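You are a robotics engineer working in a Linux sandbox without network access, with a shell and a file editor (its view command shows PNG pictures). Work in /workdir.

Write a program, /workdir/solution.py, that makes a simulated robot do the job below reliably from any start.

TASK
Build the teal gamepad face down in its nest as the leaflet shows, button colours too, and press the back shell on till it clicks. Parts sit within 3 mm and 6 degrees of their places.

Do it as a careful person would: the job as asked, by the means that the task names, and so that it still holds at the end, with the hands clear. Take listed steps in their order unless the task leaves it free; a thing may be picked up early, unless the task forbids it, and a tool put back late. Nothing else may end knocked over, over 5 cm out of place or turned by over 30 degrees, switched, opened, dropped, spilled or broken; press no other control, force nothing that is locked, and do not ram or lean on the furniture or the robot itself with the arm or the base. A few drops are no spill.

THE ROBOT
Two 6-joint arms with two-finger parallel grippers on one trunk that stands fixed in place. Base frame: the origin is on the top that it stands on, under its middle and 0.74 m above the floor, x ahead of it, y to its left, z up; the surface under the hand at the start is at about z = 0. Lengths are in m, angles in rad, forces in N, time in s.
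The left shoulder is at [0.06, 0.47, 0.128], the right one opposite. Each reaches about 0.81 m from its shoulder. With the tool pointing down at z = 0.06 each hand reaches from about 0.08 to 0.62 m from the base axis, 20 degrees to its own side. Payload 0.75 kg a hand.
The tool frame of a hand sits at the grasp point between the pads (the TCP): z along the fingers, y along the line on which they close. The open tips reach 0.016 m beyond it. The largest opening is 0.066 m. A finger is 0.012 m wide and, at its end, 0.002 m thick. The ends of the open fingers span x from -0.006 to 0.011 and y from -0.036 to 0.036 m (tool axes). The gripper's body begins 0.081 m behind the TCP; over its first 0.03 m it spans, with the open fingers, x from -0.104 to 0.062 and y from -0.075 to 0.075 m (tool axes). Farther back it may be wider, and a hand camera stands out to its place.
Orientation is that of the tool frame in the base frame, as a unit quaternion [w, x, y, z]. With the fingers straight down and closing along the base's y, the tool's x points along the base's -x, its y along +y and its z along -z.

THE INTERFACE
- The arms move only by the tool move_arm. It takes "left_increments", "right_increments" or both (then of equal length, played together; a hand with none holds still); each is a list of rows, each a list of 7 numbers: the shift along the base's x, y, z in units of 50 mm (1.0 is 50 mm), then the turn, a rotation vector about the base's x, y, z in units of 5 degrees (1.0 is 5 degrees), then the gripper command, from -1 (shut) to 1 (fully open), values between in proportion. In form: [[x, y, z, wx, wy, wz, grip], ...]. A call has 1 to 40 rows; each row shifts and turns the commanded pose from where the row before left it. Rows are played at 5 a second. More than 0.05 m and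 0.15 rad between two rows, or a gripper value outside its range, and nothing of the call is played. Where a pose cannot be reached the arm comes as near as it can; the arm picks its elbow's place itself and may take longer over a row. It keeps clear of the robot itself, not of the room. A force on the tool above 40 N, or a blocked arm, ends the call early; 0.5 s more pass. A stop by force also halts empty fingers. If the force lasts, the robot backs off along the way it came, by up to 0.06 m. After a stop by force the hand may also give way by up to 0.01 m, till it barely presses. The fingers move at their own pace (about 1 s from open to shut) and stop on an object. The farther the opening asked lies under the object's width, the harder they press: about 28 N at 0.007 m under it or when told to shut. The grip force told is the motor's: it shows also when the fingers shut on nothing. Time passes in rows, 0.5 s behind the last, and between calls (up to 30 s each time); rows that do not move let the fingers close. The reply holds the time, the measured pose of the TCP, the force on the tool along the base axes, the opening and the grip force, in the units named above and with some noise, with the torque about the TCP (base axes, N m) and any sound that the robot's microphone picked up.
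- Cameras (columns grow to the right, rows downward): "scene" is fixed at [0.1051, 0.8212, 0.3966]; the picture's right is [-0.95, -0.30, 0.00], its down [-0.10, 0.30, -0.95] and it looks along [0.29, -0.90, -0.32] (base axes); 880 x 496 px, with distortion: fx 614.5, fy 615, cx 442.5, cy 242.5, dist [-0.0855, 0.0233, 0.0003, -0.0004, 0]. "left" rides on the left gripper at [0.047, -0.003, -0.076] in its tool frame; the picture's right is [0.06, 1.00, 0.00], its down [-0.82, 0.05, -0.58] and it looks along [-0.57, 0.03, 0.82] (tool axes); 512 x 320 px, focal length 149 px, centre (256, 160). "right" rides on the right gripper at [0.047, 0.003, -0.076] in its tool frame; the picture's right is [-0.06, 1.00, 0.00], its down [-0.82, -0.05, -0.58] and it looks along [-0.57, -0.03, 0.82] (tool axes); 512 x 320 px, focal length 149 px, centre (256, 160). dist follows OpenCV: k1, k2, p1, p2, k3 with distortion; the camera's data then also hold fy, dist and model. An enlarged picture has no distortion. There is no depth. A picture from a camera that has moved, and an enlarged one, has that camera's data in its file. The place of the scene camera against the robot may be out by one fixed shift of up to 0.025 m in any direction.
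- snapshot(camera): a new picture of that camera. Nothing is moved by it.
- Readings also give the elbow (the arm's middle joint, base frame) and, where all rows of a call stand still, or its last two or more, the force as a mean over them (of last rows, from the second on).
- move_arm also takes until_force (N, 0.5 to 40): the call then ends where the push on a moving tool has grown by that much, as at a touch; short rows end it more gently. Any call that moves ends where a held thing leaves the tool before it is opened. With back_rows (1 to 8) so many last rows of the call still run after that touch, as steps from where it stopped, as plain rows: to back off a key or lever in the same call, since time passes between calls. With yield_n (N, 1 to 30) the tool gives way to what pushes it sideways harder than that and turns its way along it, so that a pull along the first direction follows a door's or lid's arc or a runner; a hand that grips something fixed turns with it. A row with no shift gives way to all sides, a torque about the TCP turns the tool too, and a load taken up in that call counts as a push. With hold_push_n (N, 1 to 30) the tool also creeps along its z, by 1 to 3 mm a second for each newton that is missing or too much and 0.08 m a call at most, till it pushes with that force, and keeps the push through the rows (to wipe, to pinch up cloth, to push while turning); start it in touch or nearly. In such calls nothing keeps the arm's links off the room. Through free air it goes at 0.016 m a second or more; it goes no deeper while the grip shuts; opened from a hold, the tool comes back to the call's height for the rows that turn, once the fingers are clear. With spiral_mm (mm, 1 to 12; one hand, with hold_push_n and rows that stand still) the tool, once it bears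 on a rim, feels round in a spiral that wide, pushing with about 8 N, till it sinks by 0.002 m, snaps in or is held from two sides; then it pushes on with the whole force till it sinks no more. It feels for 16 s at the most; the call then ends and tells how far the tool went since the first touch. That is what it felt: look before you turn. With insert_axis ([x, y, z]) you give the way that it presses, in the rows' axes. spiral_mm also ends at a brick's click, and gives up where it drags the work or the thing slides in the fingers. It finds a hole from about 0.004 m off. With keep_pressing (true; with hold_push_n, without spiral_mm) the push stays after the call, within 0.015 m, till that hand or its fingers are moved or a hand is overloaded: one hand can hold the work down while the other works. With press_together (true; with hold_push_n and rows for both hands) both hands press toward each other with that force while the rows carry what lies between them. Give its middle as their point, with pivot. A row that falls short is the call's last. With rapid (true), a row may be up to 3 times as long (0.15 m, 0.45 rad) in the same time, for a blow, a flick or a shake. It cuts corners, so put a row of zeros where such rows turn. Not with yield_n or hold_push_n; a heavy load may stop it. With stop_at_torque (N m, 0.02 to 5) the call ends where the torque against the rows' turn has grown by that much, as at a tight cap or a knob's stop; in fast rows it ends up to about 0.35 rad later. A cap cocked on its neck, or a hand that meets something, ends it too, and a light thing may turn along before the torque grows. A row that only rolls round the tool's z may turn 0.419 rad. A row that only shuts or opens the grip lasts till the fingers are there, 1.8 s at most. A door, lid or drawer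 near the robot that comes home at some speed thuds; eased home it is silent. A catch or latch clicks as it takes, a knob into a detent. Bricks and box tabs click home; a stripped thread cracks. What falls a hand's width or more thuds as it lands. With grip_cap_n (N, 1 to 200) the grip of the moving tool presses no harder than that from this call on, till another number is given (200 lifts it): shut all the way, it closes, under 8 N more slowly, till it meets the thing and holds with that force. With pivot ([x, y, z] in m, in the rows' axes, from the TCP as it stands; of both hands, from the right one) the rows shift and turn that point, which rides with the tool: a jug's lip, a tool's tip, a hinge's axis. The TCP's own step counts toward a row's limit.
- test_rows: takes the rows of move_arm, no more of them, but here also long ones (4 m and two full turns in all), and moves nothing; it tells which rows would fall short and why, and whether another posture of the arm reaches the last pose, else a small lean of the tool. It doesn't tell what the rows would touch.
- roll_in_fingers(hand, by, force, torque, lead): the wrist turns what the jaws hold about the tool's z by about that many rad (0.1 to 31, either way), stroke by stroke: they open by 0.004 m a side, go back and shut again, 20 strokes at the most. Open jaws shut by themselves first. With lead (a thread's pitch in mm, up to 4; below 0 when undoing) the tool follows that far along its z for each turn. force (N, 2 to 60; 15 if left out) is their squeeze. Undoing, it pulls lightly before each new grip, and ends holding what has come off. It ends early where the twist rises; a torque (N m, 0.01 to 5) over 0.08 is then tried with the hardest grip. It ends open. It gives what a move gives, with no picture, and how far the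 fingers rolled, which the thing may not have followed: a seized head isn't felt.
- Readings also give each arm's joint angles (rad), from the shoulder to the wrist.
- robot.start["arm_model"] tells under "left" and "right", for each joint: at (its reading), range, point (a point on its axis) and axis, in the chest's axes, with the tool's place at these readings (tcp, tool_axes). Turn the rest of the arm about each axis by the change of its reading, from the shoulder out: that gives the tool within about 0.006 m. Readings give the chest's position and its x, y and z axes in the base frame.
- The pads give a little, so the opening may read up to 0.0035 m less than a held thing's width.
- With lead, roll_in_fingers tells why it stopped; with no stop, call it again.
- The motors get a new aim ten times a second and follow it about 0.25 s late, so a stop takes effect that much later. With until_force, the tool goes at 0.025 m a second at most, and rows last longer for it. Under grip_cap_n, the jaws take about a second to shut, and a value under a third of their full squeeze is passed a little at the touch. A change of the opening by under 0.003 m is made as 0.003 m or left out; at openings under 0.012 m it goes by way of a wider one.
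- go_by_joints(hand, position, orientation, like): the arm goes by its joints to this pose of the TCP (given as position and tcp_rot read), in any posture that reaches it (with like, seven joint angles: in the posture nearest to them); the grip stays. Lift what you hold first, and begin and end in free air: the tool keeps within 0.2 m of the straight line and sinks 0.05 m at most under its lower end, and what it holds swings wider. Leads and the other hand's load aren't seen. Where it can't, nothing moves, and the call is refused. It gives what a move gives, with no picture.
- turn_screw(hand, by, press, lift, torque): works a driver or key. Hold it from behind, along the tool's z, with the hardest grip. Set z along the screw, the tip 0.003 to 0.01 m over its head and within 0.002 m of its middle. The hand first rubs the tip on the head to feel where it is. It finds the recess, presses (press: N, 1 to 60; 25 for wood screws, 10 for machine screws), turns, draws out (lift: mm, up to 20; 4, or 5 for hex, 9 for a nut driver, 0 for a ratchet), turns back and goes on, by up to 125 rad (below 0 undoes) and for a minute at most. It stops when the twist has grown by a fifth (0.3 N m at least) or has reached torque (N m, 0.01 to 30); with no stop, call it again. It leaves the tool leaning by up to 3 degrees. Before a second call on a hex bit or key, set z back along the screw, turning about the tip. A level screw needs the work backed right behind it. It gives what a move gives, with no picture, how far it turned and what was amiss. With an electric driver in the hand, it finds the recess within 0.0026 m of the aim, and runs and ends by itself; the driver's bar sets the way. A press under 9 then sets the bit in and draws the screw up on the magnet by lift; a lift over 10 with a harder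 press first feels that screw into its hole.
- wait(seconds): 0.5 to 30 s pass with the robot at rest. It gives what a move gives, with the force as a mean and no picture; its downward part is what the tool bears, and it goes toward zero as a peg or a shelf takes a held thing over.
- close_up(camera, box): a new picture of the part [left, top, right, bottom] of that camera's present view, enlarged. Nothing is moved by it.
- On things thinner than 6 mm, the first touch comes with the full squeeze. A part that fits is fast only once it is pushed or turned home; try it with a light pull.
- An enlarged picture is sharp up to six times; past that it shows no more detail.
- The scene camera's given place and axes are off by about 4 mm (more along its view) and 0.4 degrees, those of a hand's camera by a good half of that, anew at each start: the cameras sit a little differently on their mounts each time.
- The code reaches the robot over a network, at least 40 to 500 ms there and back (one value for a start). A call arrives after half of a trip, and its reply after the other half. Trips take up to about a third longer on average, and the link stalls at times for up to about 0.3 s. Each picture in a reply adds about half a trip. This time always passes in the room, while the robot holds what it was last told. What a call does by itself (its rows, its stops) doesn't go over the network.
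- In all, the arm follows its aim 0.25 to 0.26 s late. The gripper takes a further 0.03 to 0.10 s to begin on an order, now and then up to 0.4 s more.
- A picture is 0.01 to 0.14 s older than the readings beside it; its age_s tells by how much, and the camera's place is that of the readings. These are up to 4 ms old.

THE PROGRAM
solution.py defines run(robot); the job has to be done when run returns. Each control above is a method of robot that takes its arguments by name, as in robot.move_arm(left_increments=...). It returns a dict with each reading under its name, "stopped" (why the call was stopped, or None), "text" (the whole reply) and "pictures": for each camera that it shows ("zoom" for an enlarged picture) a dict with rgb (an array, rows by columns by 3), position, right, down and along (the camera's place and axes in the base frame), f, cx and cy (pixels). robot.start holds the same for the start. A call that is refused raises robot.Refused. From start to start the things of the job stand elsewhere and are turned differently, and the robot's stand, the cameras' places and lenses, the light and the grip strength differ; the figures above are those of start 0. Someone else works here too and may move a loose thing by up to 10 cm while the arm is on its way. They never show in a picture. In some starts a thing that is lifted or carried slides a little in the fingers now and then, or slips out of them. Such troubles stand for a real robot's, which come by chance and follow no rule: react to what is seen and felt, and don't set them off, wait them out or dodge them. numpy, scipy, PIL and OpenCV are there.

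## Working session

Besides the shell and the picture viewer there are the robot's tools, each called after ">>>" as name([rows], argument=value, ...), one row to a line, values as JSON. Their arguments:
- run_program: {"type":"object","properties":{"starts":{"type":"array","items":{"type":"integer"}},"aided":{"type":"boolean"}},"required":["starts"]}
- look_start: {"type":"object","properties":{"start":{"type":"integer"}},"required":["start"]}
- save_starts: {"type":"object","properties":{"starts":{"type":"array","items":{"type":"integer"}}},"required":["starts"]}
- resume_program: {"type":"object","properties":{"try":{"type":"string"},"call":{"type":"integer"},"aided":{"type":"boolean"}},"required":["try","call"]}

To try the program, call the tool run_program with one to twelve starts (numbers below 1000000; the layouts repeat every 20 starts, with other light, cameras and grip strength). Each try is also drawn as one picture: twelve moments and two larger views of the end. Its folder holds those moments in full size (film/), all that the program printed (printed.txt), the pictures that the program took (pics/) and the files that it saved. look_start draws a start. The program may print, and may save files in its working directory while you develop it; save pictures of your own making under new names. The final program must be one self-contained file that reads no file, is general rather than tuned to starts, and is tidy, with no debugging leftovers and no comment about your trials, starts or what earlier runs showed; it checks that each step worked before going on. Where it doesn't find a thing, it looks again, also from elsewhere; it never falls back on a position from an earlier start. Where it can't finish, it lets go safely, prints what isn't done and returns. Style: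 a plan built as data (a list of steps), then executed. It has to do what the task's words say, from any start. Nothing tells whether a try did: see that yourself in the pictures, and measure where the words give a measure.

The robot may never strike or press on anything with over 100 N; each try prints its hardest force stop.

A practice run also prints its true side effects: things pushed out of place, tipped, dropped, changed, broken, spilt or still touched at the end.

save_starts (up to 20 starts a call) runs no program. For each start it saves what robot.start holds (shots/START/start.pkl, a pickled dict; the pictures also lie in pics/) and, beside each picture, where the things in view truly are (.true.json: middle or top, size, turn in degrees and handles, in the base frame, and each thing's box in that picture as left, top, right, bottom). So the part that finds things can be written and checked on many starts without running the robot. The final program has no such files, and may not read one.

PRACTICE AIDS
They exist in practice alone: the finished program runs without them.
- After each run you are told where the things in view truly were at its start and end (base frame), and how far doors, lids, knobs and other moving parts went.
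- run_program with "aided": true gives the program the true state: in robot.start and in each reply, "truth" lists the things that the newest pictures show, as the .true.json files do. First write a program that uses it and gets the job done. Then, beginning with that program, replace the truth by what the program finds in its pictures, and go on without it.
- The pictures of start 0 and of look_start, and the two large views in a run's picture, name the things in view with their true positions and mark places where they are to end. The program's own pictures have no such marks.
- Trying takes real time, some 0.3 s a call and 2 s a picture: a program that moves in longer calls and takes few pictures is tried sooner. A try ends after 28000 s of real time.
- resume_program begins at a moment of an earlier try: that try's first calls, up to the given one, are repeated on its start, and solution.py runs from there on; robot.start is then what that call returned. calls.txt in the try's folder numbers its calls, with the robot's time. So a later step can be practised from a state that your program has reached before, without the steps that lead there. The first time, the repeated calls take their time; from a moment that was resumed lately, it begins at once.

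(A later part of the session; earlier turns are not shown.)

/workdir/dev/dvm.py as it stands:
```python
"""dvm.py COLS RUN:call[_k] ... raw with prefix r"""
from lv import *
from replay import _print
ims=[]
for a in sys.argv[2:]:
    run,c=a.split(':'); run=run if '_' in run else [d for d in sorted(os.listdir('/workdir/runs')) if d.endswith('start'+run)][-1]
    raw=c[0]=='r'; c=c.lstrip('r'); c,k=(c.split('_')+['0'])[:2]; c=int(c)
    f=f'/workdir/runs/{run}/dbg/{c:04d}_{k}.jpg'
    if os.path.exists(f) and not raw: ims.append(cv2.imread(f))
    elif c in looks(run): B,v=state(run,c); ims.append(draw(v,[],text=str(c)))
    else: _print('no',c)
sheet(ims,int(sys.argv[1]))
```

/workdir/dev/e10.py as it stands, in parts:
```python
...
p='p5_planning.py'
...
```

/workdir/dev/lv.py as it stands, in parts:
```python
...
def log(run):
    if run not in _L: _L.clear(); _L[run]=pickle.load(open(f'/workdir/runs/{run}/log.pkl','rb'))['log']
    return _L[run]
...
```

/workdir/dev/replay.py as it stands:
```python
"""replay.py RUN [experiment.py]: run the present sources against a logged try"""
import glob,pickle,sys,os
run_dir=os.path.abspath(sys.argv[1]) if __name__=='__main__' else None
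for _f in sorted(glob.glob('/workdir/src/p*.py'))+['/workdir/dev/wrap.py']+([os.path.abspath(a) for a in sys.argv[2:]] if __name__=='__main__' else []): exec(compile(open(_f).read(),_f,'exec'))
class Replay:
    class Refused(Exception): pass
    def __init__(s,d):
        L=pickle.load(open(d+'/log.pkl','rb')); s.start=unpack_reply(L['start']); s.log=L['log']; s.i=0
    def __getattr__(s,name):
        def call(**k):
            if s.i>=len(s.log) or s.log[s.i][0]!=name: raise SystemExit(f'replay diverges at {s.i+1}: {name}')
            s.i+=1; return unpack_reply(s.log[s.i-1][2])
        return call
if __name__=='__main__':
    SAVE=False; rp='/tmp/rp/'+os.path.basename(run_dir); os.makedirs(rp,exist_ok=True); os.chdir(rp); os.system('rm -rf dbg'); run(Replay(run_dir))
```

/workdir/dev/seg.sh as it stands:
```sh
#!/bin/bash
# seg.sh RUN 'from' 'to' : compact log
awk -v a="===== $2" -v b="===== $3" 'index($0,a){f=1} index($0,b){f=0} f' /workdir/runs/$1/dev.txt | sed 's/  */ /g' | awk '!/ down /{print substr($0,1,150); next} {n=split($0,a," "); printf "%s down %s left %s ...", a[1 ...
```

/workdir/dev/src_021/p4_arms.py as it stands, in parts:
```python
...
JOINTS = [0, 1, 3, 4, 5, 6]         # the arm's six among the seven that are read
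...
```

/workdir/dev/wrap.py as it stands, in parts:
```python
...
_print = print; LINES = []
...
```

```bash
cd /workdir; cat src/p4_arms.py; cat src/p1_geometry.py
```

```text
# --------------------------------------------------------------------------------- arms

JOINTS = [0, 1, 3, 4, 5, 6]         # the arm's six among the seven that are read
TIP = pose_of((4, 0, 15))           # the hand's frame in the tool's
DOWN = turned(Y, 180)
WIDEST = 66.0
LEAST_ELBOW = 0.52                  # rad; a straighter arm is hard to steer
MOST_WAIST = 1.29                   # rad; farther round, the arm would meet the robot's body
MOST_OUTBOARD = 45.0                # mm by which the elbow may stand out beside its shoulder, where a wall may be
FRICTION = np.array([2.4, 19, 6.5, 1.5, 3, 1.5]) / 1000     # rad by which a moving joint trails its aim
DROOP = np.array([0, 20, 8, 0, -2, 0]) / 1000               # rad by which a joint left to itself sags
SAG = 10.0                          # mm by which the hand may pass under its path in a quick move
TOUCH, FIRM_TOUCH, HARDEST_PRESS = 7.5, 10.5, 33.0          # N, as read


def hand_pose(place, azimuth, lean):
    """Fingers down, turned about the vertical and leaning about their closing line (degrees)."""
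    return pose_of(place) @ turned(Z, azimuth) @ DOWN @ turned(Y, lean)


class Chain:
    """Kinematics of a six-joint arm whose last three axes meet; takes stacks as well."""

    def __init__(self, model, chest):
        self.at, self.limits = (np.array(model[key])[JOINTS] for key in ("at", "range"))
        self.points = np.array(model["point"])[JOINTS] * 1000 + chest
        self.axes = unit(np.array(model["axis"])[JOINTS])
        self.rest = pose_from_axes(model["tool_axes"], np.array(model["tcp"]) * 1000 + chest) @ TIP
        self.shoulder = self.points[1]

    def turn(self, joint, by):
        return pose_of(turn=np.asarray(by)[..., None] * self.axes[joint])[..., :3, :3]

    def forward(self, angles):
        pose = self.rest
        for k in reversed(range(6)):
            spin = pose_of(self.points[k], (angles[..., k] - self.at[k])[..., None] * self.axes[k])
            pose = spin @ pose_of(-self.points[k]) @ pose
        return pose

    def inverse(self, pose):
        """Joint angles with the elbow up; a pose out of reach gets a straight elbow."""
        axes, motion = self.axes, pose @ inv(self.rest)
        elbow, wrist = self.points[[2, 4]]
        upper, fore = elbow - self.shoulder, wrist - elbow
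        target = motion[..., :3, :3] @ wrist + motion[..., :3, 3] - self.shoulder

        def hinge(joint, first, second, cosine):
            now = angle_about(axes[joint], first, second)
            return np.sign(now) * np.arccos(np.clip(cosine, -1, 1)) - now

        waist = angle_about(axes[0], upper + fore, target)
        cosine = ((target ** 2).sum(-1) - upper @ upper - fore @ fore) / (2 * norm(upper) * norm(fore))
        bend = hinge(2, upper, fore, cosine)
        in_plane = (self.turn(0, -waist) @ target[..., None])[..., 0]
        lift = angle_about(axes[1], upper + self.turn(2, bend) @ fore, in_plane)
        rest = self.turn(2, -bend) @ self.turn(1, -lift) @ self.turn(0, -waist) @ motion[..., :3, :3]
        pitch = hinge(4, axes[3], axes[5], rest @ axes[5] @ axes[3])
        roll = angle_about(axes[3], self.turn(4, pitch) @ axes[5], rest @ axes[5])
        spin = angle_about(axes[5], axes[4], self.turn(4, -pitch) @ self.turn(3, -roll) @ rest @ axes[4])
        angles = np.stack([waist, lift, bend, roll, pitch, spin], -1) + self.at
        return (angles + np.pi) % (2 * np.pi) - np.pi

    def outboard(self, angles):
        """How far the elbow stands out beside the shoulder."""
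        upper = self.turn(1, angles[..., 1] - self.at[1]) @ (self.points[2] - self.shoulder)
        return (self.turn(0, angles[..., 0] - self.at[0])[..., 1, :] * upper).sum(-1) * np.sign(self.shoulder[1])

    def allows(self, angles):
        inside = ((angles > self.limits[:, 0] + 0.1) & (angles < self.limits[:, 1] - 0.1)).all(-1)
        inside &= (angles[..., 0] < MOST_WAIST) & (angles[..., 2] > LEAST_ELBOW) & (angles[..., 4] > 0.35)
        return inside & (self.outboard(angles) < MOST_OUTBOARD)


def camera_pose(picture):
    return pose_from_axes([picture[key] for key in ("right", "down", "along")], np.array(picture["position"]) * 1000)


class Arm:
    """One arm with its gripper and camera. Poses are true poses of the hand's frame."""

    def __init__(self, robot, side):
        self.robot, self.side = robot, side
        start = robot.start
        self.chain = Chain(start["arm_model"][side], np.array(start["chest position"]) * 1000)
        self.sign = np.sign(self.chain.shoulder[1])
        self.offsets = np.zeros(6)                  # true joint angles less the read ones
        self.way = np.zeros(6)                      # the sense in which each joint moved last
        self.grip = WIDEST
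        self.load = None                            # the transfer that is under way
        self.clicked = False                        # whether a click has been heard
        self.read(start)
        self.aim = self.angles - DROOP
        self.picture = start["pictures"][side]
        self.told_mounts = [inv(self.chain.forward(self.angles)) @ camera_pose(self.picture)]
        self.mount = self.told_mounts[0]
        self.balance = np.ones(3)

    def read(self, reply):
        self.reply = reply
        tool = self.chain.forward(np.array(reply[f"{self.side}_joint angles"])[JOINTS]) @ inv(TIP)
        tool[:3, 3] = np.array(reply[f"{self.side}_position"]) * 1000
        self.angles = self.solve(tool @ TIP)
        self.opening = reply[f"{self.side}_gripper_width"] * 1000
        self.push = reply[f"{self.side}_wrist_force"][2]
        self.clicked |= any(sound in str(reply.get("heard")) for sound in ("snap", "click"))

    def solve(self, poses):
        """Joint angles for the poses, with the rounding in the arm's model taken out."""
        first = self.chain.inverse(poses)
        return 2 * first - self.chain.inverse(self.chain.forward(first))

    @property
    def pose(self):
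        return self.chain.forward(self.angles + self.offsets)

    def reaches(self, poses):
        return self.chain.allows(self.chain.inverse(poses) - self.offsets)

    def within_reach(self, poses):
        """The poses, each shifted as far as the elbow and the waist need."""
        poses = np.array(poses)
        for _ in range(60):
            angles = self.chain.inverse(poses) - self.offsets
            far, behind = angles[..., 2:3] < LEAST_ELBOW - 0.04, angles[..., :1] > MOST_WAIST + 0.02
            cramped = self.chain.outboard(angles)[..., None] > MOST_OUTBOARD + 5
            if not (far | behind | cramped).any():
                break
            inward = unit((self.chain.shoulder - poses[..., :3, 3]) * (X + Y))
            poses[..., :3, 3] += 3 * (far * inward + (behind | cramped) * X)
        return poses

    def play(self, aims, rests=1):
        """Send the motors' aims through these joint angles, and stay at the last for some rows."""
        tools = self.chain.forward(np.array([self.aim, *aims])) @ inv(TIP)
        grip = float(np.clip(2 * self.grip / WIDEST - 1, -1, 1))
        rows = []
        for before, after in zip(tools, tools[1:]):
            step = gap(after, before)
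            count = int(max(norm(step[:3]) / 48, norm(step[3:]) / 0.145)) + 1
            rows += [(np.r_[step[:3] / 50, np.degrees(step[3:]) / 5] / count).tolist() + [grip]] * count
        rows += [[0.0] * 6 + [grip]] * rests
        for first in range(0, len(rows), 40):
            self.read(self.robot.move_arm(**{f"{self.side}_increments": rows[first:first + 40]}))
            if self.reply["stopped"]:
                self.aim, self.way = self.angles - DROOP, np.zeros(6)
                raise Trouble(f"the {self.side} arm was {self.reply['stopped'].split(';')[0]}")
        self.aim = aims[-1] if len(aims) else self.aim

    def follow(self, path):
        """Move through the poses, leading each joint by its friction."""
        aims, aim, last = [], self.aim, self.angles
        for angles in self.solve(np.array(path)) - self.offsets:
            step = np.where(abs(angles - last) > 0.0004, angles - last, 0)
            way = np.where(step != 0, np.sign(step), self.way)
            slack = FRICTION * (way - self.way)
            if not aims and abs(slack).max() > 0.015:
                aims += [aim + slack / 2, aim + slack]
            aim, last, self.way = aim + step + slack, last + step, way
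            aims.append(aim)
        self.play(aims)

    def line(self, start, goal, pace):
        """Poses on a straight way, about `pace` apart; the wrist turns within its limits."""
        ends = self.chain.inverse(np.array([start, goal]))
        turn = max(abs(ends[1] - ends[0])[3:].max(), norm(gap(goal, start)[3:]))
        count = int(max(norm(goal[:3, 3] - start[:3, 3]), 280 * turn) / pace) + 1
        share = np.linspace(0, 1, count + 1)[1:, None]
        poses = self.chain.forward(ends[0] + share * (ends[1] - ends[0]))
        poses[:, :3, 3] = start[:3, 3] + share * (goal[:3, 3] - start[:3, 3])
        return self.within_reach(poses)

    def slide_to(self, goal, pace=8):
        self.follow(self.line(self.pose, goal, pace))

    def descend(self, goal, entry=0.0):
        """Sink onto a pose, or until something bears the hand; gives the height that is left.

        Down to `entry` above the pose the steps get ever shorter, and each makes up for the last
        one's error; below, the hand goes straight down and lets itself be guided. The joints keep
        their sense of motion throughout, so their friction does little harm.
        """
        lead, lag, level = self.aim - self.angles, 0, entry + 1.5 * (entry > 0)
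        for _ in range(30):
            error = gap(self.pose, goal)
            height, aside = error[2], max(norm(error[:2]), np.degrees(norm(error[3:])) / 2)
            if height < 0.7 or lag > (4 if self.push > TOUCH else 14) or self.push > FIRM_TOUCH:
                break
            free = height - level
            if free > 0.7:
                wanted = level + (0 if free < 2.6 else min(free - 1.5, (0.75 if aside > 2.5 else 0.45) * free))
                kept = 0.35 * error * [1, 1, 0, 1, 1, 1] * (aside < 1)
                self.slide_to(raised(moved(goal, kept), wanted), 5)
            elif aside > 0.9 and height > entry and self.push < TOUCH:
                wanted = height - 0.8
                self.slide_to(raised(goal, wanted), 5)
            else:
                wanted = height - np.clip(height + 0.3, 1.5, 3)
                self.slide_to(raised(self.pose, wanted - height), 5)
            left = gap(self.pose, goal)[2]
            if height - left > 0.5 * (height - wanted) and self.push < TOUCH:
                lead, lag = self.aim - self.angles, 0
            else:
                lag += left - wanted
        height = gap(self.pose, goal)[2]
        if lag > 2 or self.push > TOUCH:
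            self.play([self.angles + lead])
        return height

    def press(self):
        """From a touch, press straight down ever harder until it clicks, and ease off again."""
        start, lead = self.pose, self.aim - self.angles
        for _ in range(25):
            home = self.clicked
            if self.push > HARDEST_PRESS or gap(start, self.pose)[2] > 10:
                break
            self.slide_to(raised(self.pose, -4 if self.push < 25 else -2.5), 5)
            if home:
                break
        self.play(np.linspace(self.aim, self.angles + lead, 7)[1:])

    def rise(self, height):
        goal = raised(self.pose, height)
        for _ in range(4):
            self.slide_to(raised(self.pose, gap(goal, self.pose)[2]), 6)
            if gap(goal, self.pose)[2] < 0.35 * height:
                break

        """Open or shut the fingers and wait until they stand still."""
        self.grip = opening
        for _ in range(4):
            before = self.opening
            self.play([], rests=2)
            if abs(self.opening - before) < 0.5 or abs(self.opening - opening) < 0.7:
                break

    def holds(self, width):
        return -4.5 < self.opening - width < 2.5

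    def preview(self, hand, picture=None):
        """The view from a pose of the hand; without a picture it tells only what would show where."""
        fingers = [(fingers_model(round(self.opening)).solids, hand)]
        return View(picture or self.picture, hand @ self.mount, self.balance, fingers)

    def look(self, points):
        """A new view, enlarged around the points."""
        whole = self.preview(self.pose)
        pixels = np.clip(whole.project(points), 0, whole.size)
        low, high = pixels.min(0), pixels.max(0)
        half = np.clip(((high - low) / whole.size).max(), 1 / 6, 1) * whole.size / 2
        middle = np.clip((low + high) / 2, half, whole.size - half)
        box = np.r_[middle - half, middle + half].tolist()
        picture = self.robot.close_up(camera=self.side, box=box)["pictures"]["zoom"]
        self.told_mounts.append(inv(self.chain.forward(self.angles)) @ camera_pose(picture))
        told = np.median(self.told_mounts, 0)
        self.angles = self.solve(camera_pose(picture) @ inv(pose_from_axes(told[:3, :3].T, told[:3, 3])))
        return self.preview(self.pose, picture)
"""Build the teal gamepad in its nest, as its leaflet shows.

Lengths are in mm. A pose is a 4x4 matrix in the base frame. Every part has a small
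model (convex pieces and edges) that is fitted to enlarged hand camera pictures. The
arms are calibrated on the front shell, grasps are planned against a height map of the
bench, and each part is measured in the fingers before it is set in and checked after.
"""
from copy import copy
from dataclasses import dataclass, replace
from functools import lru_cache
from itertools import chain, permutations, product

import cv2
import numpy as np
from scipy.interpolate import CubicSpline
from scipy.optimize import least_squares
from scipy.spatial import ConvexHull
from scipy.spatial.transform import Rotation

X, Y, Z = np.eye(3)


class Trouble(Exception):
    """A step did not work out; the message says how."""


# ----------------------------------------------------------------------------- geometry

def pose_of(shift=(0, 0, 0), turn=(0, 0, 0)):
    """The pose with this shift and rotation vector (rad); both may be stacks."""
    shift, turn = np.broadcast_arrays(np.asarray(shift, float), np.asarray(turn, float))
    pose = np.zeros(shift.shape[:-1] + (4, 4))
    turns = Rotation.from_rotvec(turn.reshape(-1, 3).copy()).as_matrix()
    pose[..., :3, :3] = turns.reshape(shift.shape[:-1] + (3, 3))
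    pose[..., :3, 3] = shift
    pose[..., 3, 3] = 1
    return pose


def turned(axis, degrees):
    return pose_of(turn=np.radians(np.asarray(degrees, float))[..., None] * axis)


def pose_from_axes(axes, place):
    """The pose whose x, y and z axes are the given (rounded) rows."""
    u, _, v = np.linalg.svd(np.array(axes, float).T)
    pose = pose_of(place)
    pose[:3, :3] = u @ v
    return pose


inv = np.linalg.inv


def apply(pose, points):
    return np.asarray(points, float) @ pose[:3, :3].T + pose[:3, 3]


def unit(v):
    return v / np.maximum(np.linalg.norm(v, axis=-1, keepdims=True), 1e-9)


def norm(v):
    return float(np.linalg.norm(v))


def moved(pose, step):
    """The pose shifted by step[:3] and turned about its own origin by step[3:], in base axes."""
    new = pose_of(pose[:3, 3] + step[:3], step[3:])
    new[:3, :3] = new[:3, :3] @ pose[:3, :3]
    return new


def raised(pose, height):
    return pose_of(height * Z) @ pose


def gap(pose, start):
    """The step that moves start to pose."""
    turn = Rotation.from_matrix(pose[:3, :3] @ start[:3, :3].T).as_rotvec()
    return np.r_[pose[:3, 3] - start[:3, 3], turn]


def spun_like(pose, other):
    """The pose, turned about its own z so that its x points as the other's does."""
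    return pose @ turned(Z, heading_of(other[:3, 0] @ pose[:3, :3]))


def tilt_of(pose):
    return np.degrees(np.arccos(np.clip(pose[..., 2, 2], -1, 1)))


def heading_of(direction):
    return np.degrees(np.arctan2(direction[1], direction[0]))


def angle_about(axis, a, b):
    """The signed angle from a to b, seen along the axis."""
    along = (a @ axis) * (b @ axis)
    return np.arctan2(np.cross(a, b) @ axis, (a * b).sum(-1) - along)


def grid(xs, ys, z=0.0):
    return np.array([(x, y, z) for x in xs for y in ys], float)


def circle(radius, centre=(0, 0), corners=40):
    angle = np.arange(corners) * 2 * np.pi / corners
    return np.c_[np.cos(angle), np.sin(angle)] * radius + centre


def rectangle(half_x, half_y, centre=(0, 0)):
    return np.array([(1, 1), (-1, 1), (-1, -1), (1, -1)]) * [half_x, half_y] + np.array(centre, float)


def plus_sign(reach, half, centre=(0, 0)):
    arm = np.array([(reach, -half), (reach, half), (half, half)], float)
    quarter = np.array([(0, 1), (-1, 0)])
    return np.vstack([arm @ np.linalg.matrix_power(quarter, k) for k in range(4)]) + centre


def rings_of(outline, levels):
    """Copies of a counter-clockwise outline, one for each (inset, height)."""
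    along = unit(np.roll(outline, -1, 0) - outline)
    out = np.c_[along[:, 1], -along[:, 0]]
    before = np.roll(out, 1, 0)
    mitre = (out + before) / (1 + (out * before).sum(1, keepdims=True))
    return np.array([np.c_[outline - inset * mitre, np.full(len(outline), z)] for inset, z in levels])


class Solid:
    """A convex piece; `coloured` tells whether it shows its part's colour."""

    def __init__(self, points, coloured=True):
        points = np.reshape(points, (-1, 3)).astype(float)
        hull = ConvexHull(points)
        self.points = points[hull.vertices]
        self.planes = np.unique(hull.equations.round(4), axis=0)
        self.coloured = coloured

    def span(self, origin, rays):
        """Where origin + t * ray enters and leaves the piece; it enters later if it misses."""
        slope = rays @ self.planes[:, :3].T
        slope = np.where(abs(slope) < 1e-9, 1e-9, slope)
        t = -(origin @ self.planes[:, :3].T + self.planes[:, 3]) / slope
        return np.where(slope < 0, t, -np.inf).max(-1), np.where(slope > 0, t, np.inf).min(-1)


def prism(outline, low, high, coloured=True):
    return Solid(rings_of(outline, [(0, low), (0, high)]), coloured)


def colour_key(rgb):
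    """Weights of red, green and blue that answer to this colour and not to grey."""
    chroma = np.array(rgb, float) - np.mean(rgb)
    return unit(chroma)


LIGHT = np.ones(3) / 3
EDGE = np.dtype([("at", float, 3), ("along", float, 3), ("upper", float, 3), ("lower", float, 3),
                 ("key", float, 3), ("signed", bool), ("ridge", bool)])


def edges_of(outline, levels, key, ridges=(), signed=True, outlines=True, spacing=1.2):
    """Sample points on the edges of a body lofted through the levels.

    An edge counts where it is part of the body's outline, and the rings named in `ridges`
    also wherever the face above them shows. Across a signed edge the key falls outward.
    """
    rings = rings_of(outline, levels)
    forward = np.roll(rings, -1, 1) - rings
    upward = rings[1:] - rings[:-1]
    sides = unit(np.cross(forward[:-1], upward))
    faces = np.concatenate([[-Z + 0 * rings[0]], sides, [Z + 0 * rings[0]]])
    lines = [(rings[k], forward[k], faces[k + 1], faces[k], k in ridges)
             for k in range(len(rings)) if outlines or k in ridges]
    if outlines:
        lines += [(rings[k], upward[k], np.roll(sides[k], 1, 0), sides[k], False) for k in range(len(sides))]
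    samples = []
    for starts, runs, uppers, lowers, ridge in lines:
        for start, run, upper, lower in zip(starts, runs, uppers, lowers):
            count = max(1, round(norm(run) / spacing))
            samples += [(start + run * (k + 0.5) / count, unit(run), upper, lower, key, signed, ridge)
                        for k in range(count)]
    return np.array(samples, EDGE)


def marking(outline, height, key, spacing=1.2):
    """The border of a flat patch that faces up."""
    return edges_of(outline, [(0, height)], key, ridges=[0], outlines=False, spacing=spacing)
```

```bash
cd /workdir; for f in runs/*/dev.txt; do awk -v f=$f '/=====/{p=$0} /STOPPED.*left the tool/{print f, p, "|", $1,$2; want=1} want&&/located/{print "      ->",$0; want=0}' $f; done | cut -c1-170; ls runs | wc -l
```

```text
runs/019_start21/dev.txt [537 873s] ===== back shell | [551 896s]
      -> [558 905s] located [413.2 149.5   6.6] tilt 0.6 yaw -0.4 s0.91
runs/019_start27/dev.txt [386 750s] ===== main board | [397 770s]
      -> [406 790s] located [ 429.4 -233.7   32.1] tilt 1.0 yaw 0.6 s0.81
runs/019_start27/dev.txt [400 774s] ===== main board | [417 812s]
      -> [720 1564s] located [ 412.8 -100.2   28.8] tilt 49.6 yaw -1.4 s0.62
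runs/021_start14/dev.txt [392 676s] ===== main board | [405 701s]
      -> [412 712s] located [ 408.6 -266.1   31. ] tilt 2.8 yaw -173.1 s0.80
runs/021_start49/dev.txt [479 905s] ===== back shell | [494 938s]
      -> [501 952s] located [432.5 149.5   8. ] tilt 1.7 yaw 2.1 s0.87
runs/024_start12/dev.txt [420 768s] ===== right pad | [433 804s]
      -> [440 826s] located [290.4 -49.    6. ] tilt 0.0 yaw -0.4 s0.91
runs/024_start16/dev.txt [385 668s] ===== main board | [398 690s]
runs/024_start75/dev.txt [278 561s] ===== left motor | [345 707s]
      -> [362 764s] located [203.6  -7.7   6.4] tilt 0.0 yaw 1.5 s0.85
55
```

```bash
cd /workdir; dev/seg.sh 024_start57 'left pad' 'right pad' | head -60; dev/seg.sh 024_start12 'right pad' 'main board' | head -70
```

```text
[215 434s] ===== left pad
[222 450s] not confirmed [311. 149. 16.]
[230 462s] not confirmed [310. 148. 16.]
[276 604s] not confirmed [309. 148. 16.]
[284 627s] not confirmed [312. 149. 16.]
[284 627s] >>> Trouble: the left pad is not to be found.
[287 636s] see_shell q1.00 n264 [ 0.2 -0.5 0. -0. -0.2 -0.1] 
[287 636s] ===== left pad
[296 658s] not confirmed [312. 149. 16.]
[342 811s] not confirmed [310. 148. 16.]
[350 834s] not confirmed [312. 148. 16.]
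[350 834s] >>> Trouble: the left pad is not to be found.
[353 844s] see_shell q1.00 n274 [ 0.5 0.4 -0. 0.1 -0.1 -0. ] 
[353 844s] ===== left pad
[363 872s] not confirmed [312. 148. 16.]
[386 937s] not confirmed [312. 147. 16.]
[394 968s] not confirmed [312. 148. 16.]
[394 968s] >>> Trouble: the left pad is not to be found.
[396 970s] see_shell q0.90 n286 [-2.7 0.4 -0.7 0.1 0. -0.1] 
[396 970s] ===== left pad
[435 1102s] not confirmed [310. 149. 16.]
[443 1129s] located [310.8 148.4 14.9] tilt 0.0 yaw -0.3 s0.84
[443 1129s] plan left final c4.4 w35 o47.0 pick az 45 lean -20 put az -76 lean -20 q3 1.12
[446 1133s] approach q0.98 n123 [-0.9 -1.6 -0.6 0.3 0.1 -0. ] 
[450 down pick left 0.2 ... 8.9/0.6/4 5.1/0.6/3 1.5/0.9/4 0.2/1.4/4
[452 1140s] grip 32.3
[456 1149s] see_shell q0.96 n75 [ 1.6 -0.9 -0.7 -0. 0.1 0. ] 
[457 1149s] measure_load q0.75 n105 [-0.5 0.1 1.5 -0.1 1. 0.4] 
[457 1149s] measure_load q0.78 n105 [-0.7 0.1 2. -0.1 0.8 0.2] 
[465 down insert left 5.4 ... 7.7/1.3/3 7.1/0.8/1 6.1/1.4/3 5.4/1.8/9
[468 1161s] see_shell q0.97 n72 [ 0.3 -0.1 -0.9 -0. 0.1 0.1] 
[469 1161s] measure_load q0.81 n105 [-0.2 0. 0.5 0.1 0.1 -0.3] 
[479 down insert left 1.6 ... 2.3/0.9/3 1.8/0.7/5 1.5/0.5/8 1.6/0.4/10
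[483 1180s] see_shell q0.99 n249 [ 0.1 -0.5 -0.1 -0.1 0.2 -0. ] 
[484 1180s] check q0.83 n98 [ 0.4 -0.7 -0.7 -1. 0.8 -0.2] across 0.7 along 0.8
[315 612s] ===== right pad
[317 615s] located [298.8 140.8 14.6] tilt 0.0 yaw 0.1 s0.88
[317 615s] plan right final c5.2 w35 o47.0 pick az 75 lean -25 put az 0 lean -25 q3 1.73
[321 641s] approach q0.96 n122 [ 1.5 -0.6 -2. 0. 0.1 -0.1] 
[327 down pick left -5.1 ... 1.2/0.3/3 1.6/0.7/-1 1.7/0.8/-0 -5.1/1.9/3
[329 651s] grip 33.7
[333 660s] see_shell q0.94 n146 [ 0.4 0.5 -0.3 0. -0.2 0.2] 
[334 660s] measure_load q0.84 n121 [ 0.2 -0.1 -0.4 0.9 -0. -3.5] 
[342 down insert left 3.9 ... 6.2/1.3/0 3.9/1.5/3 4.0/0.5/5 3.9/1.3/9
[345 674s] see_shell q0.97 n159 [-0.4 -0.3 -0.3 0. -0.1 -0. ] 
[346 674s] measure_load q0.79 n120 [ 0. -0. -0.1 0.1 0.1 -0.2] 
[346 674s] measure_load q0.78 n120 [ 0.1 -0. -0.1 0.1 0.1 -0.1] 
[354 down insert left 3.7 ... 4.7/1.7/1 4.7/1.6/4 4.5/1.1/6 3.7/2.0/11
[357 688s] see_shell q0.97 n184 [ 0.2 -0.1 -0.3 -0. -0.2 -0. ] 
[358 688s] measure_load q0.78 n120 [-0.1 -0. 0.1 0. -0.1 0.1] 
[358 688s] measure_load q0.78 n120 [-0.1 -0. 0.2 0. -0.1 0.1] 
[366 down insert left 3.9 ... 7.5/0.6/2 5.4/0.9/5 4.2/1.7/7 3.9/1.9/10
[369 702s] see_shell q0.96 n179 [ 0.1 0.1 -0.2 0. -0.1 -0. ] 
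[370 702s] measure_load q0.79 n120 [ 0. 0. -0. 0. -0. 0.] 
[370 702s] measure_load q0.79 n120 [ 0. 0. -0. 0. 0. 0.1] 
[379 down insert left 3.1 ... 5.5/0.7/3 3.9/1.6/6 3.7/2.2/8 3.1/3.0/12
[382 717s] see_shell q0.94 n177 [ 0. 0.3 -0.1 0.1 -0.1 -0. ] 
[383 717s] measure_load q0.80 n120 [ 0. 0. -0.1 0. 0.1 0. ] 
[383 717s] measure_load q0.80 n120 [ 0.1 0. -0.1 0.1 0.1 0.1] 
[391 down insert left 3.7 ... 7.8/0.9/4 5.3/0.5/4 4.0/0.6/7 3.7/0.8/12
[394 731s] see_shell q0.96 n175 [-0. -0.1 -0.1 0.1 -0.1 0. ] 
[395 731s] measure_load q0.84 n120 [-0. -0. 0. 0. 0. 0.] 
[403 down insert left 3.8 ... 7.8/0.9/4 5.3/1.0/4 4.0/1.9/6 3.8/2.8/10
[405 745s] >>> Trouble: the right pad does not go into its place.
[406 746s] grip 33.7
[409 752s] measure_load q0.72 n120 [ 0. 0. -0. 0. -0. 0.] 
[409 752s] measure_load q0.71 n120 [ 0. 0. -0.1 0. -0. 0.1] 
[416 down set_down left -0.3 ... 6.4/0.5/0 5.8/0.6/1 2.1/0.4/3 -0.3/0.8/5
[420 768s] see_shell q1.00 n261 [ 0.5 -0.4 0.2 0.1 0.1 -0.1] 
[420 768s] ===== right pad
[422 770s] located [254.8 -44.9 5.9] tilt 0.0 yaw 0.3 s0.87
[422 770s] plan right final c8.5 w35 o47.0 pick az 45 lean -15 put az 0 lean -15 q3 1.63
[425 792s] approach q0.87 n120 [-0.1 -0.2 -0.3 0. -0.1 -0. ] 
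[429 down pick left 0.7 ... 9.0/1.0/3 4.8/0.8/4 1.9/0.4/2 0.7/0.8/4
[431 799s] grip 32.3
[433 804s] STOPPED stopped in row 7 (right hand): the held thing left the tool; the commanded pose is now the measured one
[433 804s] >>> Trouble: the right arm was stopped in row 7 (right hand): the held thing left the tool.
[434 806s] grip 0.0
[436 811s] see_shell q0.97 n273 [-0.2 -0.1 0.5 -0.2 0. 0. ] 
[436 811s] ===== right pad
[440 826s] located [290.4 -49. 6. ] tilt 0.0 yaw -0.4 s0.91
[440 826s] plan right final c9.1 w35 o47.0 pick az -15 lean -20 put az 0 lean -20 q3 1.68
[443 836s] approach q0.93 n121 [-0.4 0.8 -0.2 -0.1 -0.2 -0.1] 
[447 down pick left 0.5 ... 8.5/1.5/2 4.5/0.9/4 1.9/0.3/3 0.5/1.2/3
[449 843s] grip 32.3
[453 850s] see_shell q0.94 n181 [-0.1 0.3 -0.1 0.1 -0. 0. ] 
[454 850s] measure_load q0.85 n104 [-2.2 -0.1 0.4 0.1 0.3 -0.4] 
[464 down insert left 1.4 ... 4.7/0.4/4 1.8/1.2/5 1.5/1.0/9 1.4/0.9/11
[468 872s] see_shell q0.99 n191 [ 0.4 0.4 0.4 -0.1 0.1 -0.1] 
[469 872s] check q0.76 n113 [ 0.6 -0.7 -0.1 -0.7 0.2 -0.1] across 0.9 along 0.2
[469 872s] ===== left motor
[471 876s] located [ 341.3 -181.8 6.8] tilt 0.1 yaw 0.2 s0.89
[471 876s] plan right final c0.8 w22 o34.0 pick az 75 lean 0 put az 75 lean -0 q3 0.98
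[474 888s] approach q0.77 n211 [ 0.3 -1.3 -0.1 0.1 0.1 -0.7] 
[479 down pick left -0.2 ... 6.0/0.9/4 3.3/0.8/4 1.1/0.7/4 -0.2/1.4/3
[481 897s] grip 20.4
[485 904s] see_shell q0.92 n125 [ 0.5 -0.3 -0.5 0.2 0.3 0.1] 
[486 904s] measure_load q0.88 n195 [ 0.7 -0.2 0.1 0.3 0.1 -0. ] 
[494 down insert left 0.7 ... 6.9/0.8/3 5.8/0.9/5 2.3/0.6/4 0.7/0.5/9
[498 921s] see_shell q0.99 n91 [-0.3 -0.3 -0.6 -0. -0. 0.1] 
[499 921s] check q0.79 n204 [ 0.2 -0.1 0.5 -0.1 0.2 -2.2] across 0.4 along -0.4
[499 921s] ===== right motor
[501 925s] located [ 243.9 -278.4 6.9] tilt 0.0 yaw -38.2 s0.89
[501 925s] plan right final c0.6 w22 o34.0 pick az 22 lean -0 put az 60 lean -0 q3 1.67
[504 931s] approach q0.79 n223 [-0.3 0.3 0.3 0.1 0. -0.3] 
```

```bash
cd /workdir; dev/seg.sh 024_start70 'main board' 'battery' | head -40; cat dev/wrap.py | sed -n 1,130p
```

```text
[406 768s] ===== main board
[408 772s] located [ 447.7 -236.9 31.5] tilt 0.2 yaw -0.0 s0.85
[408 772s] plan right final c0.8 w34.8 o46.8 pick az 90 lean -0 put az 90 lean -0 q3 1.25
[411 780s] approach q0.97 n251 [-0. -0.4 0.6 -0. 0.1 0.1] 
[415 down pick left -3.2 ... 11.2/1.3/4 4.6/0.2/3 1.9/0.1/3 -3.2/1.8/1
[417 788s] grip 33.3
[421 796s] see_shell q0.99 n145 [-0.1 0.4 0.2 0. 0.1 0.1] 
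[424 801s] measure_load q0.27 n221 [-0.1 0.8 -0.9 -0.3 0.2 0.7] 
[424 801s] measure_load q0.28 n221 [-0.1 0.8 -1.8 -0.4 -0.6 0.8] 
[424 801s] >>> Trouble: the main board has shifted in the fingers.
[425 802s] grip 33.3
[428 808s] measure_load q0.24 n221 [-0.2 0.8 -1. -0.3 0.3 0.6] 
[428 808s] measure_load q0.25 n221 [-0.1 0.8 -1.9 -0.3 -0.1 0.7] 
[436 down set_down left 3.8 ... 5.5/1.1/6 5.6/0.7/3 4.5/0.8/7 3.8/0.9/10
[440 826s] see_shell q1.00 n264 [-0.2 -0.2 0.4 0.1 0. -0. ] 
[440 826s] ===== main board
[442 829s] located [ 431.6 -235.8 32.4] tilt 0.0 yaw 0.8 s0.77
[442 829s] plan right final c0.9 w54.8 o66.0 pick az 1 lean -5 put az 0 lean -5 q3 1.32
[445 838s] approach q0.99 n236 [-0. 0.5 -0.5 -0. 0.3 -0. ] 
[449 down pick left -0.7 ... 10.7/0.9/3 5.2/0.7/4 1.9/0.8/3 -0.7/0.4/3
[451 846s] grip 53.6
[455 854s] see_shell q0.97 n137 [ 0.1 0.2 -0.2 -0.1 0. -0. ] 
[456 854s] measure_load q0.76 n196 [ 0.7 -0.1 0.9 0.1 0.5 0.1] 
[456 854s] measure_load q0.76 n196 [ 0.7 -0. 0.9 0.1 0.5 0.1] 
[466 down insert left 0.7 ... 6.0/0.7/6 3.3/0.6/3 0.9/0.3/8 0.7/0.4/12
[470 872s] see_shell q0.96 n214 [ 0.3 -0.3 -0.2 -0.1 -0.1 -0. ] 
[471 872s] check q0.85 n242 [ 0.5 -0.1 -0.9 -0.1 0.1 0.7] across 0.1 along 1.0


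# ===== dev wrapper =====
import pickle, time, traceback, sys, os
np.set_printoptions(precision=2, suppress=True, linewidth=200)
LOG = []; DBG = []; SAVE = True
def ps(T): return f"{T[:3,3].round(1)} tilt {tilt_of(T):.1f} yaw {heading_of(T[:3,0]):.1f}"
def pack(r):
    r = dict(r)
    if r.get('pictures'):
        r['pictures'] = {k: {**p, 'rgb': cv2.imencode('.png', p['rgb'], [cv2.IMWRITE_PNG_COMPRESSION, 1])[1]} for k, p in r['pictures'].items()}
    return r
def unpack_reply(r):
    r = dict(r)
    if r.get('pictures'):
        r['pictures'] = {k: {**p, 'rgb': cv2.imdecode(p['rgb'], 1)} for k, p in r['pictures'].items()}
    return r
class Logged:
    def __init__(s, robot): s.r = robot; s.start = robot.start; s.Refused = robot.Refused; s.t = 0
    def __getattr__(s, name):
        if name.startswith('__'): raise AttributeError(name)
        def call(**k):
            if s.t > 2300: raise KeyboardInterrupt('dev time limit')
            r = getattr(s.r, name)(**k); LOG.append((name, k, pack(r))); s.t = r.get('time_s', s.t)
            if r.get('stopped'): say('STOPPED', r['stopped'])
            if r.get('heard'): say('HEARD', r['heard'])
            return r
        return call
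    def __reduce__(s): return (str, ('robot',))
ROBOT = None
_print = print; LINES = []
def say(*a): LINES.append(' '.join(map(str, (f"[{len(LOG)} {ROBOT.t if ROBOT else 0:.0f}s]", *a))))
def print(*a, **k):
    if ROBOT and sys.exc_info()[0] and not isinstance(sys.exc_info()[1], Trouble): a = (*a, 'BUG', traceback.format_exc()[-700:])
    if ROBOT: say('>>>', *a); _print(f"[{len(LOG)}]", *a, **k)
    else: _print(*a, **k)
def draw(view, items, s=1, gam=0.7, text=''):
    im = (255*np.clip(view.rgb[..., ::-1]/255, 0, 1)**gam).astype(np.uint8); im = cv2.resize(im, None, fx=s, fy=s, interpolation=cv2.INTER_CUBIC)
    for model, pose in items:
        if isinstance(model, list):
            for so in model:
                h = cv2.convexHull(np.round(np.clip(view.project(apply(pose, so.points))*s-0.5, -4000, 4000)*8).astype(np.int32)); cv2.polylines(im, [h], True, (0, 200, 255), 1, cv2.LINE_AA, 3)
            continue
        e, a = visible_edges(model, pose, view)
        if len(e) == 0: continue
        sc = view.scale_at(apply(pose, model.middle))
        n, t, st = match_edges(e, a, pose, view, max(2, .4*sc)); uv = view.project(apply(pose, e['at'])); miss = abs(((t-uv)*n).sum(1))
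        for p, m, w in zip(uv, miss, st): cv2.circle(im, tuple(np.round((p*s-0.5)*8).astype(int)), 6, (0, 255, 0) if m < max(.8, .2*sc) and w > 0.3 else (255, 0, 255), -1, cv2.LINE_AA, 3)
    cv2.putText(im, text, (3, 14), 0, 0.45, (0, 255, 255), 1)
    return im
_look = Arm.look
VIEWS = {}; LOOKS = []
def look(self, *a, **k):
    v = _look(self, *a, **k); v.call = len(LOG); v.arm = self.side; v.angles = self.angles
    B = BUILDER.bench
    LOOKS.append(dict(call=v.call, who=who(), arm=self.side, camera=v.camera, hand=self.pose, opening=self.opening, balance=self.balance, shell=B.shell, leaflet=B.leaflet,
                      offsets=self.offsets, mount=self.mount, angles=self.angles, grip=self.grip,
                      parts={n: (p.pose, p.score, p.seated, p.seat) for n, p in B.parts.items()}))
    return v
Arm.look = look
_refine = refine
def refine(model, pose, view, *a, **k):
    f = _refine(model, pose, view, *a, **k)
    for v in [view]:
        if hasattr(v, 'call'):
            key = (v.call, id(model))
            if key not in VIEWS or VIEWS[key][0] < f.quality:
                VIEWS[key] = (f.quality, cv2.imencode('.jpg', draw(v, [(model, f.pose)], text=f"{v.call} {v.arm[0]} q{f.quality:.2f} n{f.count} {ps(f.pose)}"), [1, 88])[1])
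    return f
_run = globals().get("run")
def run(robot):
    global ROBOT
    t = time.time(); ROBOT = Logged(robot)
    try: globals().get('experiment', _run)(ROBOT)
    except BaseException: traceback.print_exc(file=sys.stdout)
    finally:
        if SAVE: pickle.dump(dict(start=pack(robot.start), log=LOG), open('log.pkl', 'wb'))
        pickle.dump(KEEP, open('keep.pkl', 'wb')); pickle.dump(LOOKS, open('looks.pkl', 'wb'))
        os.makedirs('dbg', exist_ok=True); seen = {}
        for (c, _), (q, b) in VIEWS.items():
            seen[c] = seen.get(c, -1)+1; open(f'dbg/{c:04d}_{seen[c]}.jpg', 'wb').write(b.tobytes())
        print('sim', round(ROBOT.t), 'real', round(time.time()-t), 'cpu', round(time.process_time())); open('dev.txt', 'w').write('\n'.join(LINES)+'\n')

def _wrap(cls, name, after=None, before=None):
    f = getattr(cls, name) if cls else globals()[name]
    def g(*a, **k):
        if before: before(*a, **k)
        r = f(*a, **k)
        if after: after(r, *a, **k)
        return r
    setattr(cls, name, g) if cls else globals().__setitem__(name, g)
D6 = np.array([1, 1, 1, 57.3, 57.3, 57.3])
def gs(g): return str((g*D6).round(1))
def hs(h): return f"az {heading_of(np.cross(h[:3,1], Z)):.0f} lean {(180-tilt_of(h))*np.sign(h[2,0]):.0f}"
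def who(): return next((fr.function for fr in inspect.stack(0)[2:9] if fr.function in ('search', 'find_shell', 'pick', 'approach', 'measure_load', 'see_shell', 'check', 'confirm', 'insert', 'set_down', 'press_home')), '')
import inspect
KEEP = []
_wrap(Builder, '__init__', lambda r, s, robot: globals().__setitem__('BUILDER', s))
_wrap(Builder, 'calibrate', lambda r, s: say('shell', ps(s.bench.shell)))
_wrap(Builder, 'survey', lambda r, s: say('survey', *[f"{n}:{p.score:.2f}" for n, p in s.bench.parts.items()]))
_wrap(Builder, 'install', before=lambda s, n: say('=====', n))
_wrap(Builder, 'press_home', before=lambda s, n: say('===== press'))
_wrap(Builder, 'confirm', lambda r, s, p: say('located', ps(p.pose), f"s{p.score:.2f}") if r else say('not confirmed', p.last_place.round()))
_wrap(None, 'plan_transfer', lambda t, p, *a: say('plan', t.hold.arm.side, 'final' if t.final else f'RELAY {t.target[:3,3].round()}', f"c{t.cost:.1f} w{t.hold.width} o{t.hold.opening}", 'pick', hs(p.pose@t.hold.grasp) if p.pose is not None else '-', 'put', hs(t.target@t.hold.grasp), f"q3 {t.hold.arm.chain.inverse(t.target@t.hold.grasp)[2]:.2f}"))
_wrap(Arm, 'set_grip', lambda r, s, o: o == 0 and say(f'  grip {s.opening:.1f}'))
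_wrap(Builder, 'measure_turn', lambda r, s, a: say('  turn', ps(a.pose@a.load.held)))
STEPS = []
_wrap(Arm, 'slide_to', lambda r, s, g, *a: STEPS.append((gap(s.pose, g)[2], s.push, s.pose)))
def _desc(r, s, g, entry=0):
    say(f'  down {who()} left {r:.1f}', gs(gap(s.pose, g)), ' '.join(f"{gap(p, g)[2]:.1f}/{norm(gap(p, g)[:2]):.1f}/{f:.0f}" for _, f, p in STEPS))
_wrap(Arm, 'descend', _desc, before=lambda *a: STEPS.clear())
_wrap(Arm, 'press', lambda r, s: say('  press', s.clicked, ' '.join(f"{p[2,3]:.1f}/{f:.0f}" for _, f, p in STEPS)), before=lambda *a: STEPS.clear())
def _keep(f, m, v, prior, *a):
    if not hasattr(v, 'arm'): return
    w = who(); arm = [a for a in BUILDER.arms if a.side == v.arm][0]; g = gap(f.pose, prior[0]); extra = ''
    if w == 'measure_load': g = np.r_[g[:3] @ arm.pose[:3, :3], g[3:] @ arm.pose[:3, :3]]
    if w == 'check':
        e = gap(f.pose@pose_of(m.middle), prior[0]@pose_of(m.middle))[:3]; sg = unit(apply(prior[0], m.middle)-v.camera[:3, 3]); extra = f"across {norm(np.cross(e, sg)):.1f} along {e@sg:.1f}"
    say(f'  {w} q{f.quality:.2f} n{f.count}', gs(g), extra)
    names = [n for n, p in BUILDER.bench.parts.items() if m is p.model]
    KEEP.append(dict(call=v.call, who=w, name=names[0] if names else 'shell', arm=v.arm, camera=v.camera, hand=arm.pose, opening=arm.opening,
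                     balance=arm.balance, prior=prior[0], pose=f.pose, q=f.quality, shell=BUILDER.bench.shell))
_wrap(None, 'track', _keep)
```

```bash
cd /workdir/dev; cat > st.py <<'E'
"""st.py RUN from to : joint-level view of calls"""
from lv import *
from replay import _print
run=sys.argv[1]; a,b=int(sys.argv[2]),int(sys.argv[3])
L=log(run); prev=None
for c in range(a,b+1):
    name,k,r=L[c-1]
    if name!='move_arm': _print(c,name); continue
    side='left' if 'left_increments' in k else 'right'
    rows=np.array(k[side+'_increments'])
    q=np.array(r[side+'_joint angles'])[JOINTS]; p=np.array(r[side+'_position'])*1000
    _print(c,side,len(rows),'cmd',(rows[:,:3].sum(0)*50).round(1),'pos',p.round(1),'dq',None if prev is None else ((q-prev)*1000).round(0),'F',r[side+'_wrist_force'],'w',r[side+'_gripper_width'],'t',r['time_s'])
    prev=q
E
python3 st.py 024_start12 320 330; python3 st.py 024_start70 410 420; cd ..; grep -h "down pick" runs/02[14]_*/dev.txt | awk '{print $6}' | sort -n | awk '{a[NR]=$1} END{for(i=1;i<=25;i++) printf "%s ",a[i]; print " n="NR}'
```

```text
320 right 6 cmd [-3.4  3.   9.9] pos [299.2 139.6  51.2] dq None F [8.5, 18.8, -0.4] w 0.0466 t 641.2
321 close_up
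322 right 5 cmd [  5.6  -2.8 -29.5] pos [301.6 140.6  50.4] dq [ -6.   3.   0.   7. -11.  -4.] F [0.4, 0.1, 2.6] w 0.0466 t 643.1
323 right 3 cmd [ 0.4 -0.4 -9.7] pos [302.8 140.5  40.3] dq [ -1.   9.  18.   0. -28.  -5.] F [-1.1, -0.5, 3.1] w 0.0466 t 644.4
324 right 2 cmd [-3.3  0.8 -4.2] pos [302.  139.6  33.9] dq [  1.   0.  19.   0. -19.   2.] F [1.4, 2.0, 2.9] w 0.0466 t 645.5
325 right 2 cmd [0.7 1.9 3.3] pos [301.4 139.9  34.3] dq [ 0.  0. -2.  0.  2. -4.] F [-5.3, -15.6, -1.1] w 0.0466 t 646.5
326 right 2 cmd [ 3.4 -1.1 -1.6] pos [302.8 140.3  34.4] dq [ -1.   5. -10.   5.   5.  -5.] F [-6.3, -13.2, -0.5] w 0.0466 t 647.6
327 right 2 cmd [-3.6 -0.9 -6.2] pos [302.  138.2  27.6] dq [  1.   2.  19.  -7. -10.  12.] F [2.7, 5.9, 2.8] w 0.0466 t 648.6
328 right 2 cmd [0. 0. 0.] pos [302.4 138.   26.3] dq [ 0.  0.  3. -5. -6.  2.] F [-0.4, -2.1, 3.4] w 0.0337 t 649.9
329 right 2 cmd [0. 0. 0.] pos [302.4 138.1  26.3] dq [ 0.  0.  0. -2.  0.  0.] F [-0.2, -2.5, 3.1] w 0.0337 t 651.0
330 right 7 cmd [ 1.   2.7 49.1] pos [302.1 138.2  47.3] dq [  2. -19. -33.  -1.  53.   4.] F [-0.2, -1.9, -6.3] w 0.0337 t 653.0
410 right 2 cmd [ -3.8  -1.4 -10.9] pos [ 440.5 -234.    73.6] dq None F [-1.3, -1.5, 2.2] w 0.0465 t 779.8
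411 close_up
412 right 4 cmd [  0.9  -0.8 -12.2] pos [ 441.5 -233.9   62.6] dq [  0.  21.   9.   0. -24.   0.] F [1.9, 2.1, 3.7] w 0.0465 t 781.8
413 right 3 cmd [-0.4 -1.2 -6.2] pos [ 441.1 -235.4   55.9] dq [  0.   2.  19.  -3. -26.  -7.] F [2.1, 2.1, 3.1] w 0.0465 t 783.1
414 right 2 cmd [-0.3  0.8 -2.5] pos [ 441.1 -235.3   53.2] dq [ 0.  3.  5.  0. -7.  3.] F [0.6, 0.9, 3.1] w 0.0465 t 784.3
415 right 2 cmd [ 0.1  0.1 -1.9] pos [ 439.6 -235.4   48.2] dq [ 0. 13.  0.  5.  2. -3.] F [-7.1, -4.2, 1.2] w 0.0465 t 785.4
416 right 2 cmd [0. 0. 0.] pos [ 440.3 -235.5   48.3] dq [-4.  0. -2.  2. -2. -4.] F [-1.3, -0.9, 2.5] w 0.0333 t 786.8
417 right 2 cmd [0. 0. 0.] pos [ 440.4 -235.4   48.2] dq [0. 0. 0. 0. 0. 0.] F [-0.8, -0.8, 2.7] w 0.0333 t 787.9
418 right 7 cmd [ 3.1  2.1 43.3] pos [ 441.4 -234.6   74.3] dq [  2. -34. -40.   0.  70.   2.] F [-0.2, 0.2, -5.9] w 0.0333 t 790.0
419 right 10 cmd [-25.5 183.4  27.3] pos [422.5 -51.4 114.4] dq [ 309.  414. -857.  -11.  445.  309.] F [-12.2, -14.7, -4.5] w 0.0333 t 793.4
420 right 6 cmd [-2.9  0.6 -7.5] pos [417.5 -51.4  87.6] dq [   5.  -33.  152.    7. -128.    8.] F [9.8, 10.8, -0.6] w 0.0333 t 795.5
-5.8 -5.1 -4.5 -4.3 -4.1 -4.1 -3.4 -3.2 -3.2 -2.7 -2.6 -2.5 -2.4 -2.4 -2.1 -2.1 -2.1 -2.0 -2.0 -2.0 -1.9 -1.9 -1.8 -1.7 -1.7  n=251
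```

```bash
cd /workdir/dev; python3 dvm.py 3 024_start70:424 024_start70:r424 024_start70:428 024_start57:r218 024_start57:220 024_start57:222 024_start57:r220 024_start57:r222 024_start57:443
```

```text
(no output)
```

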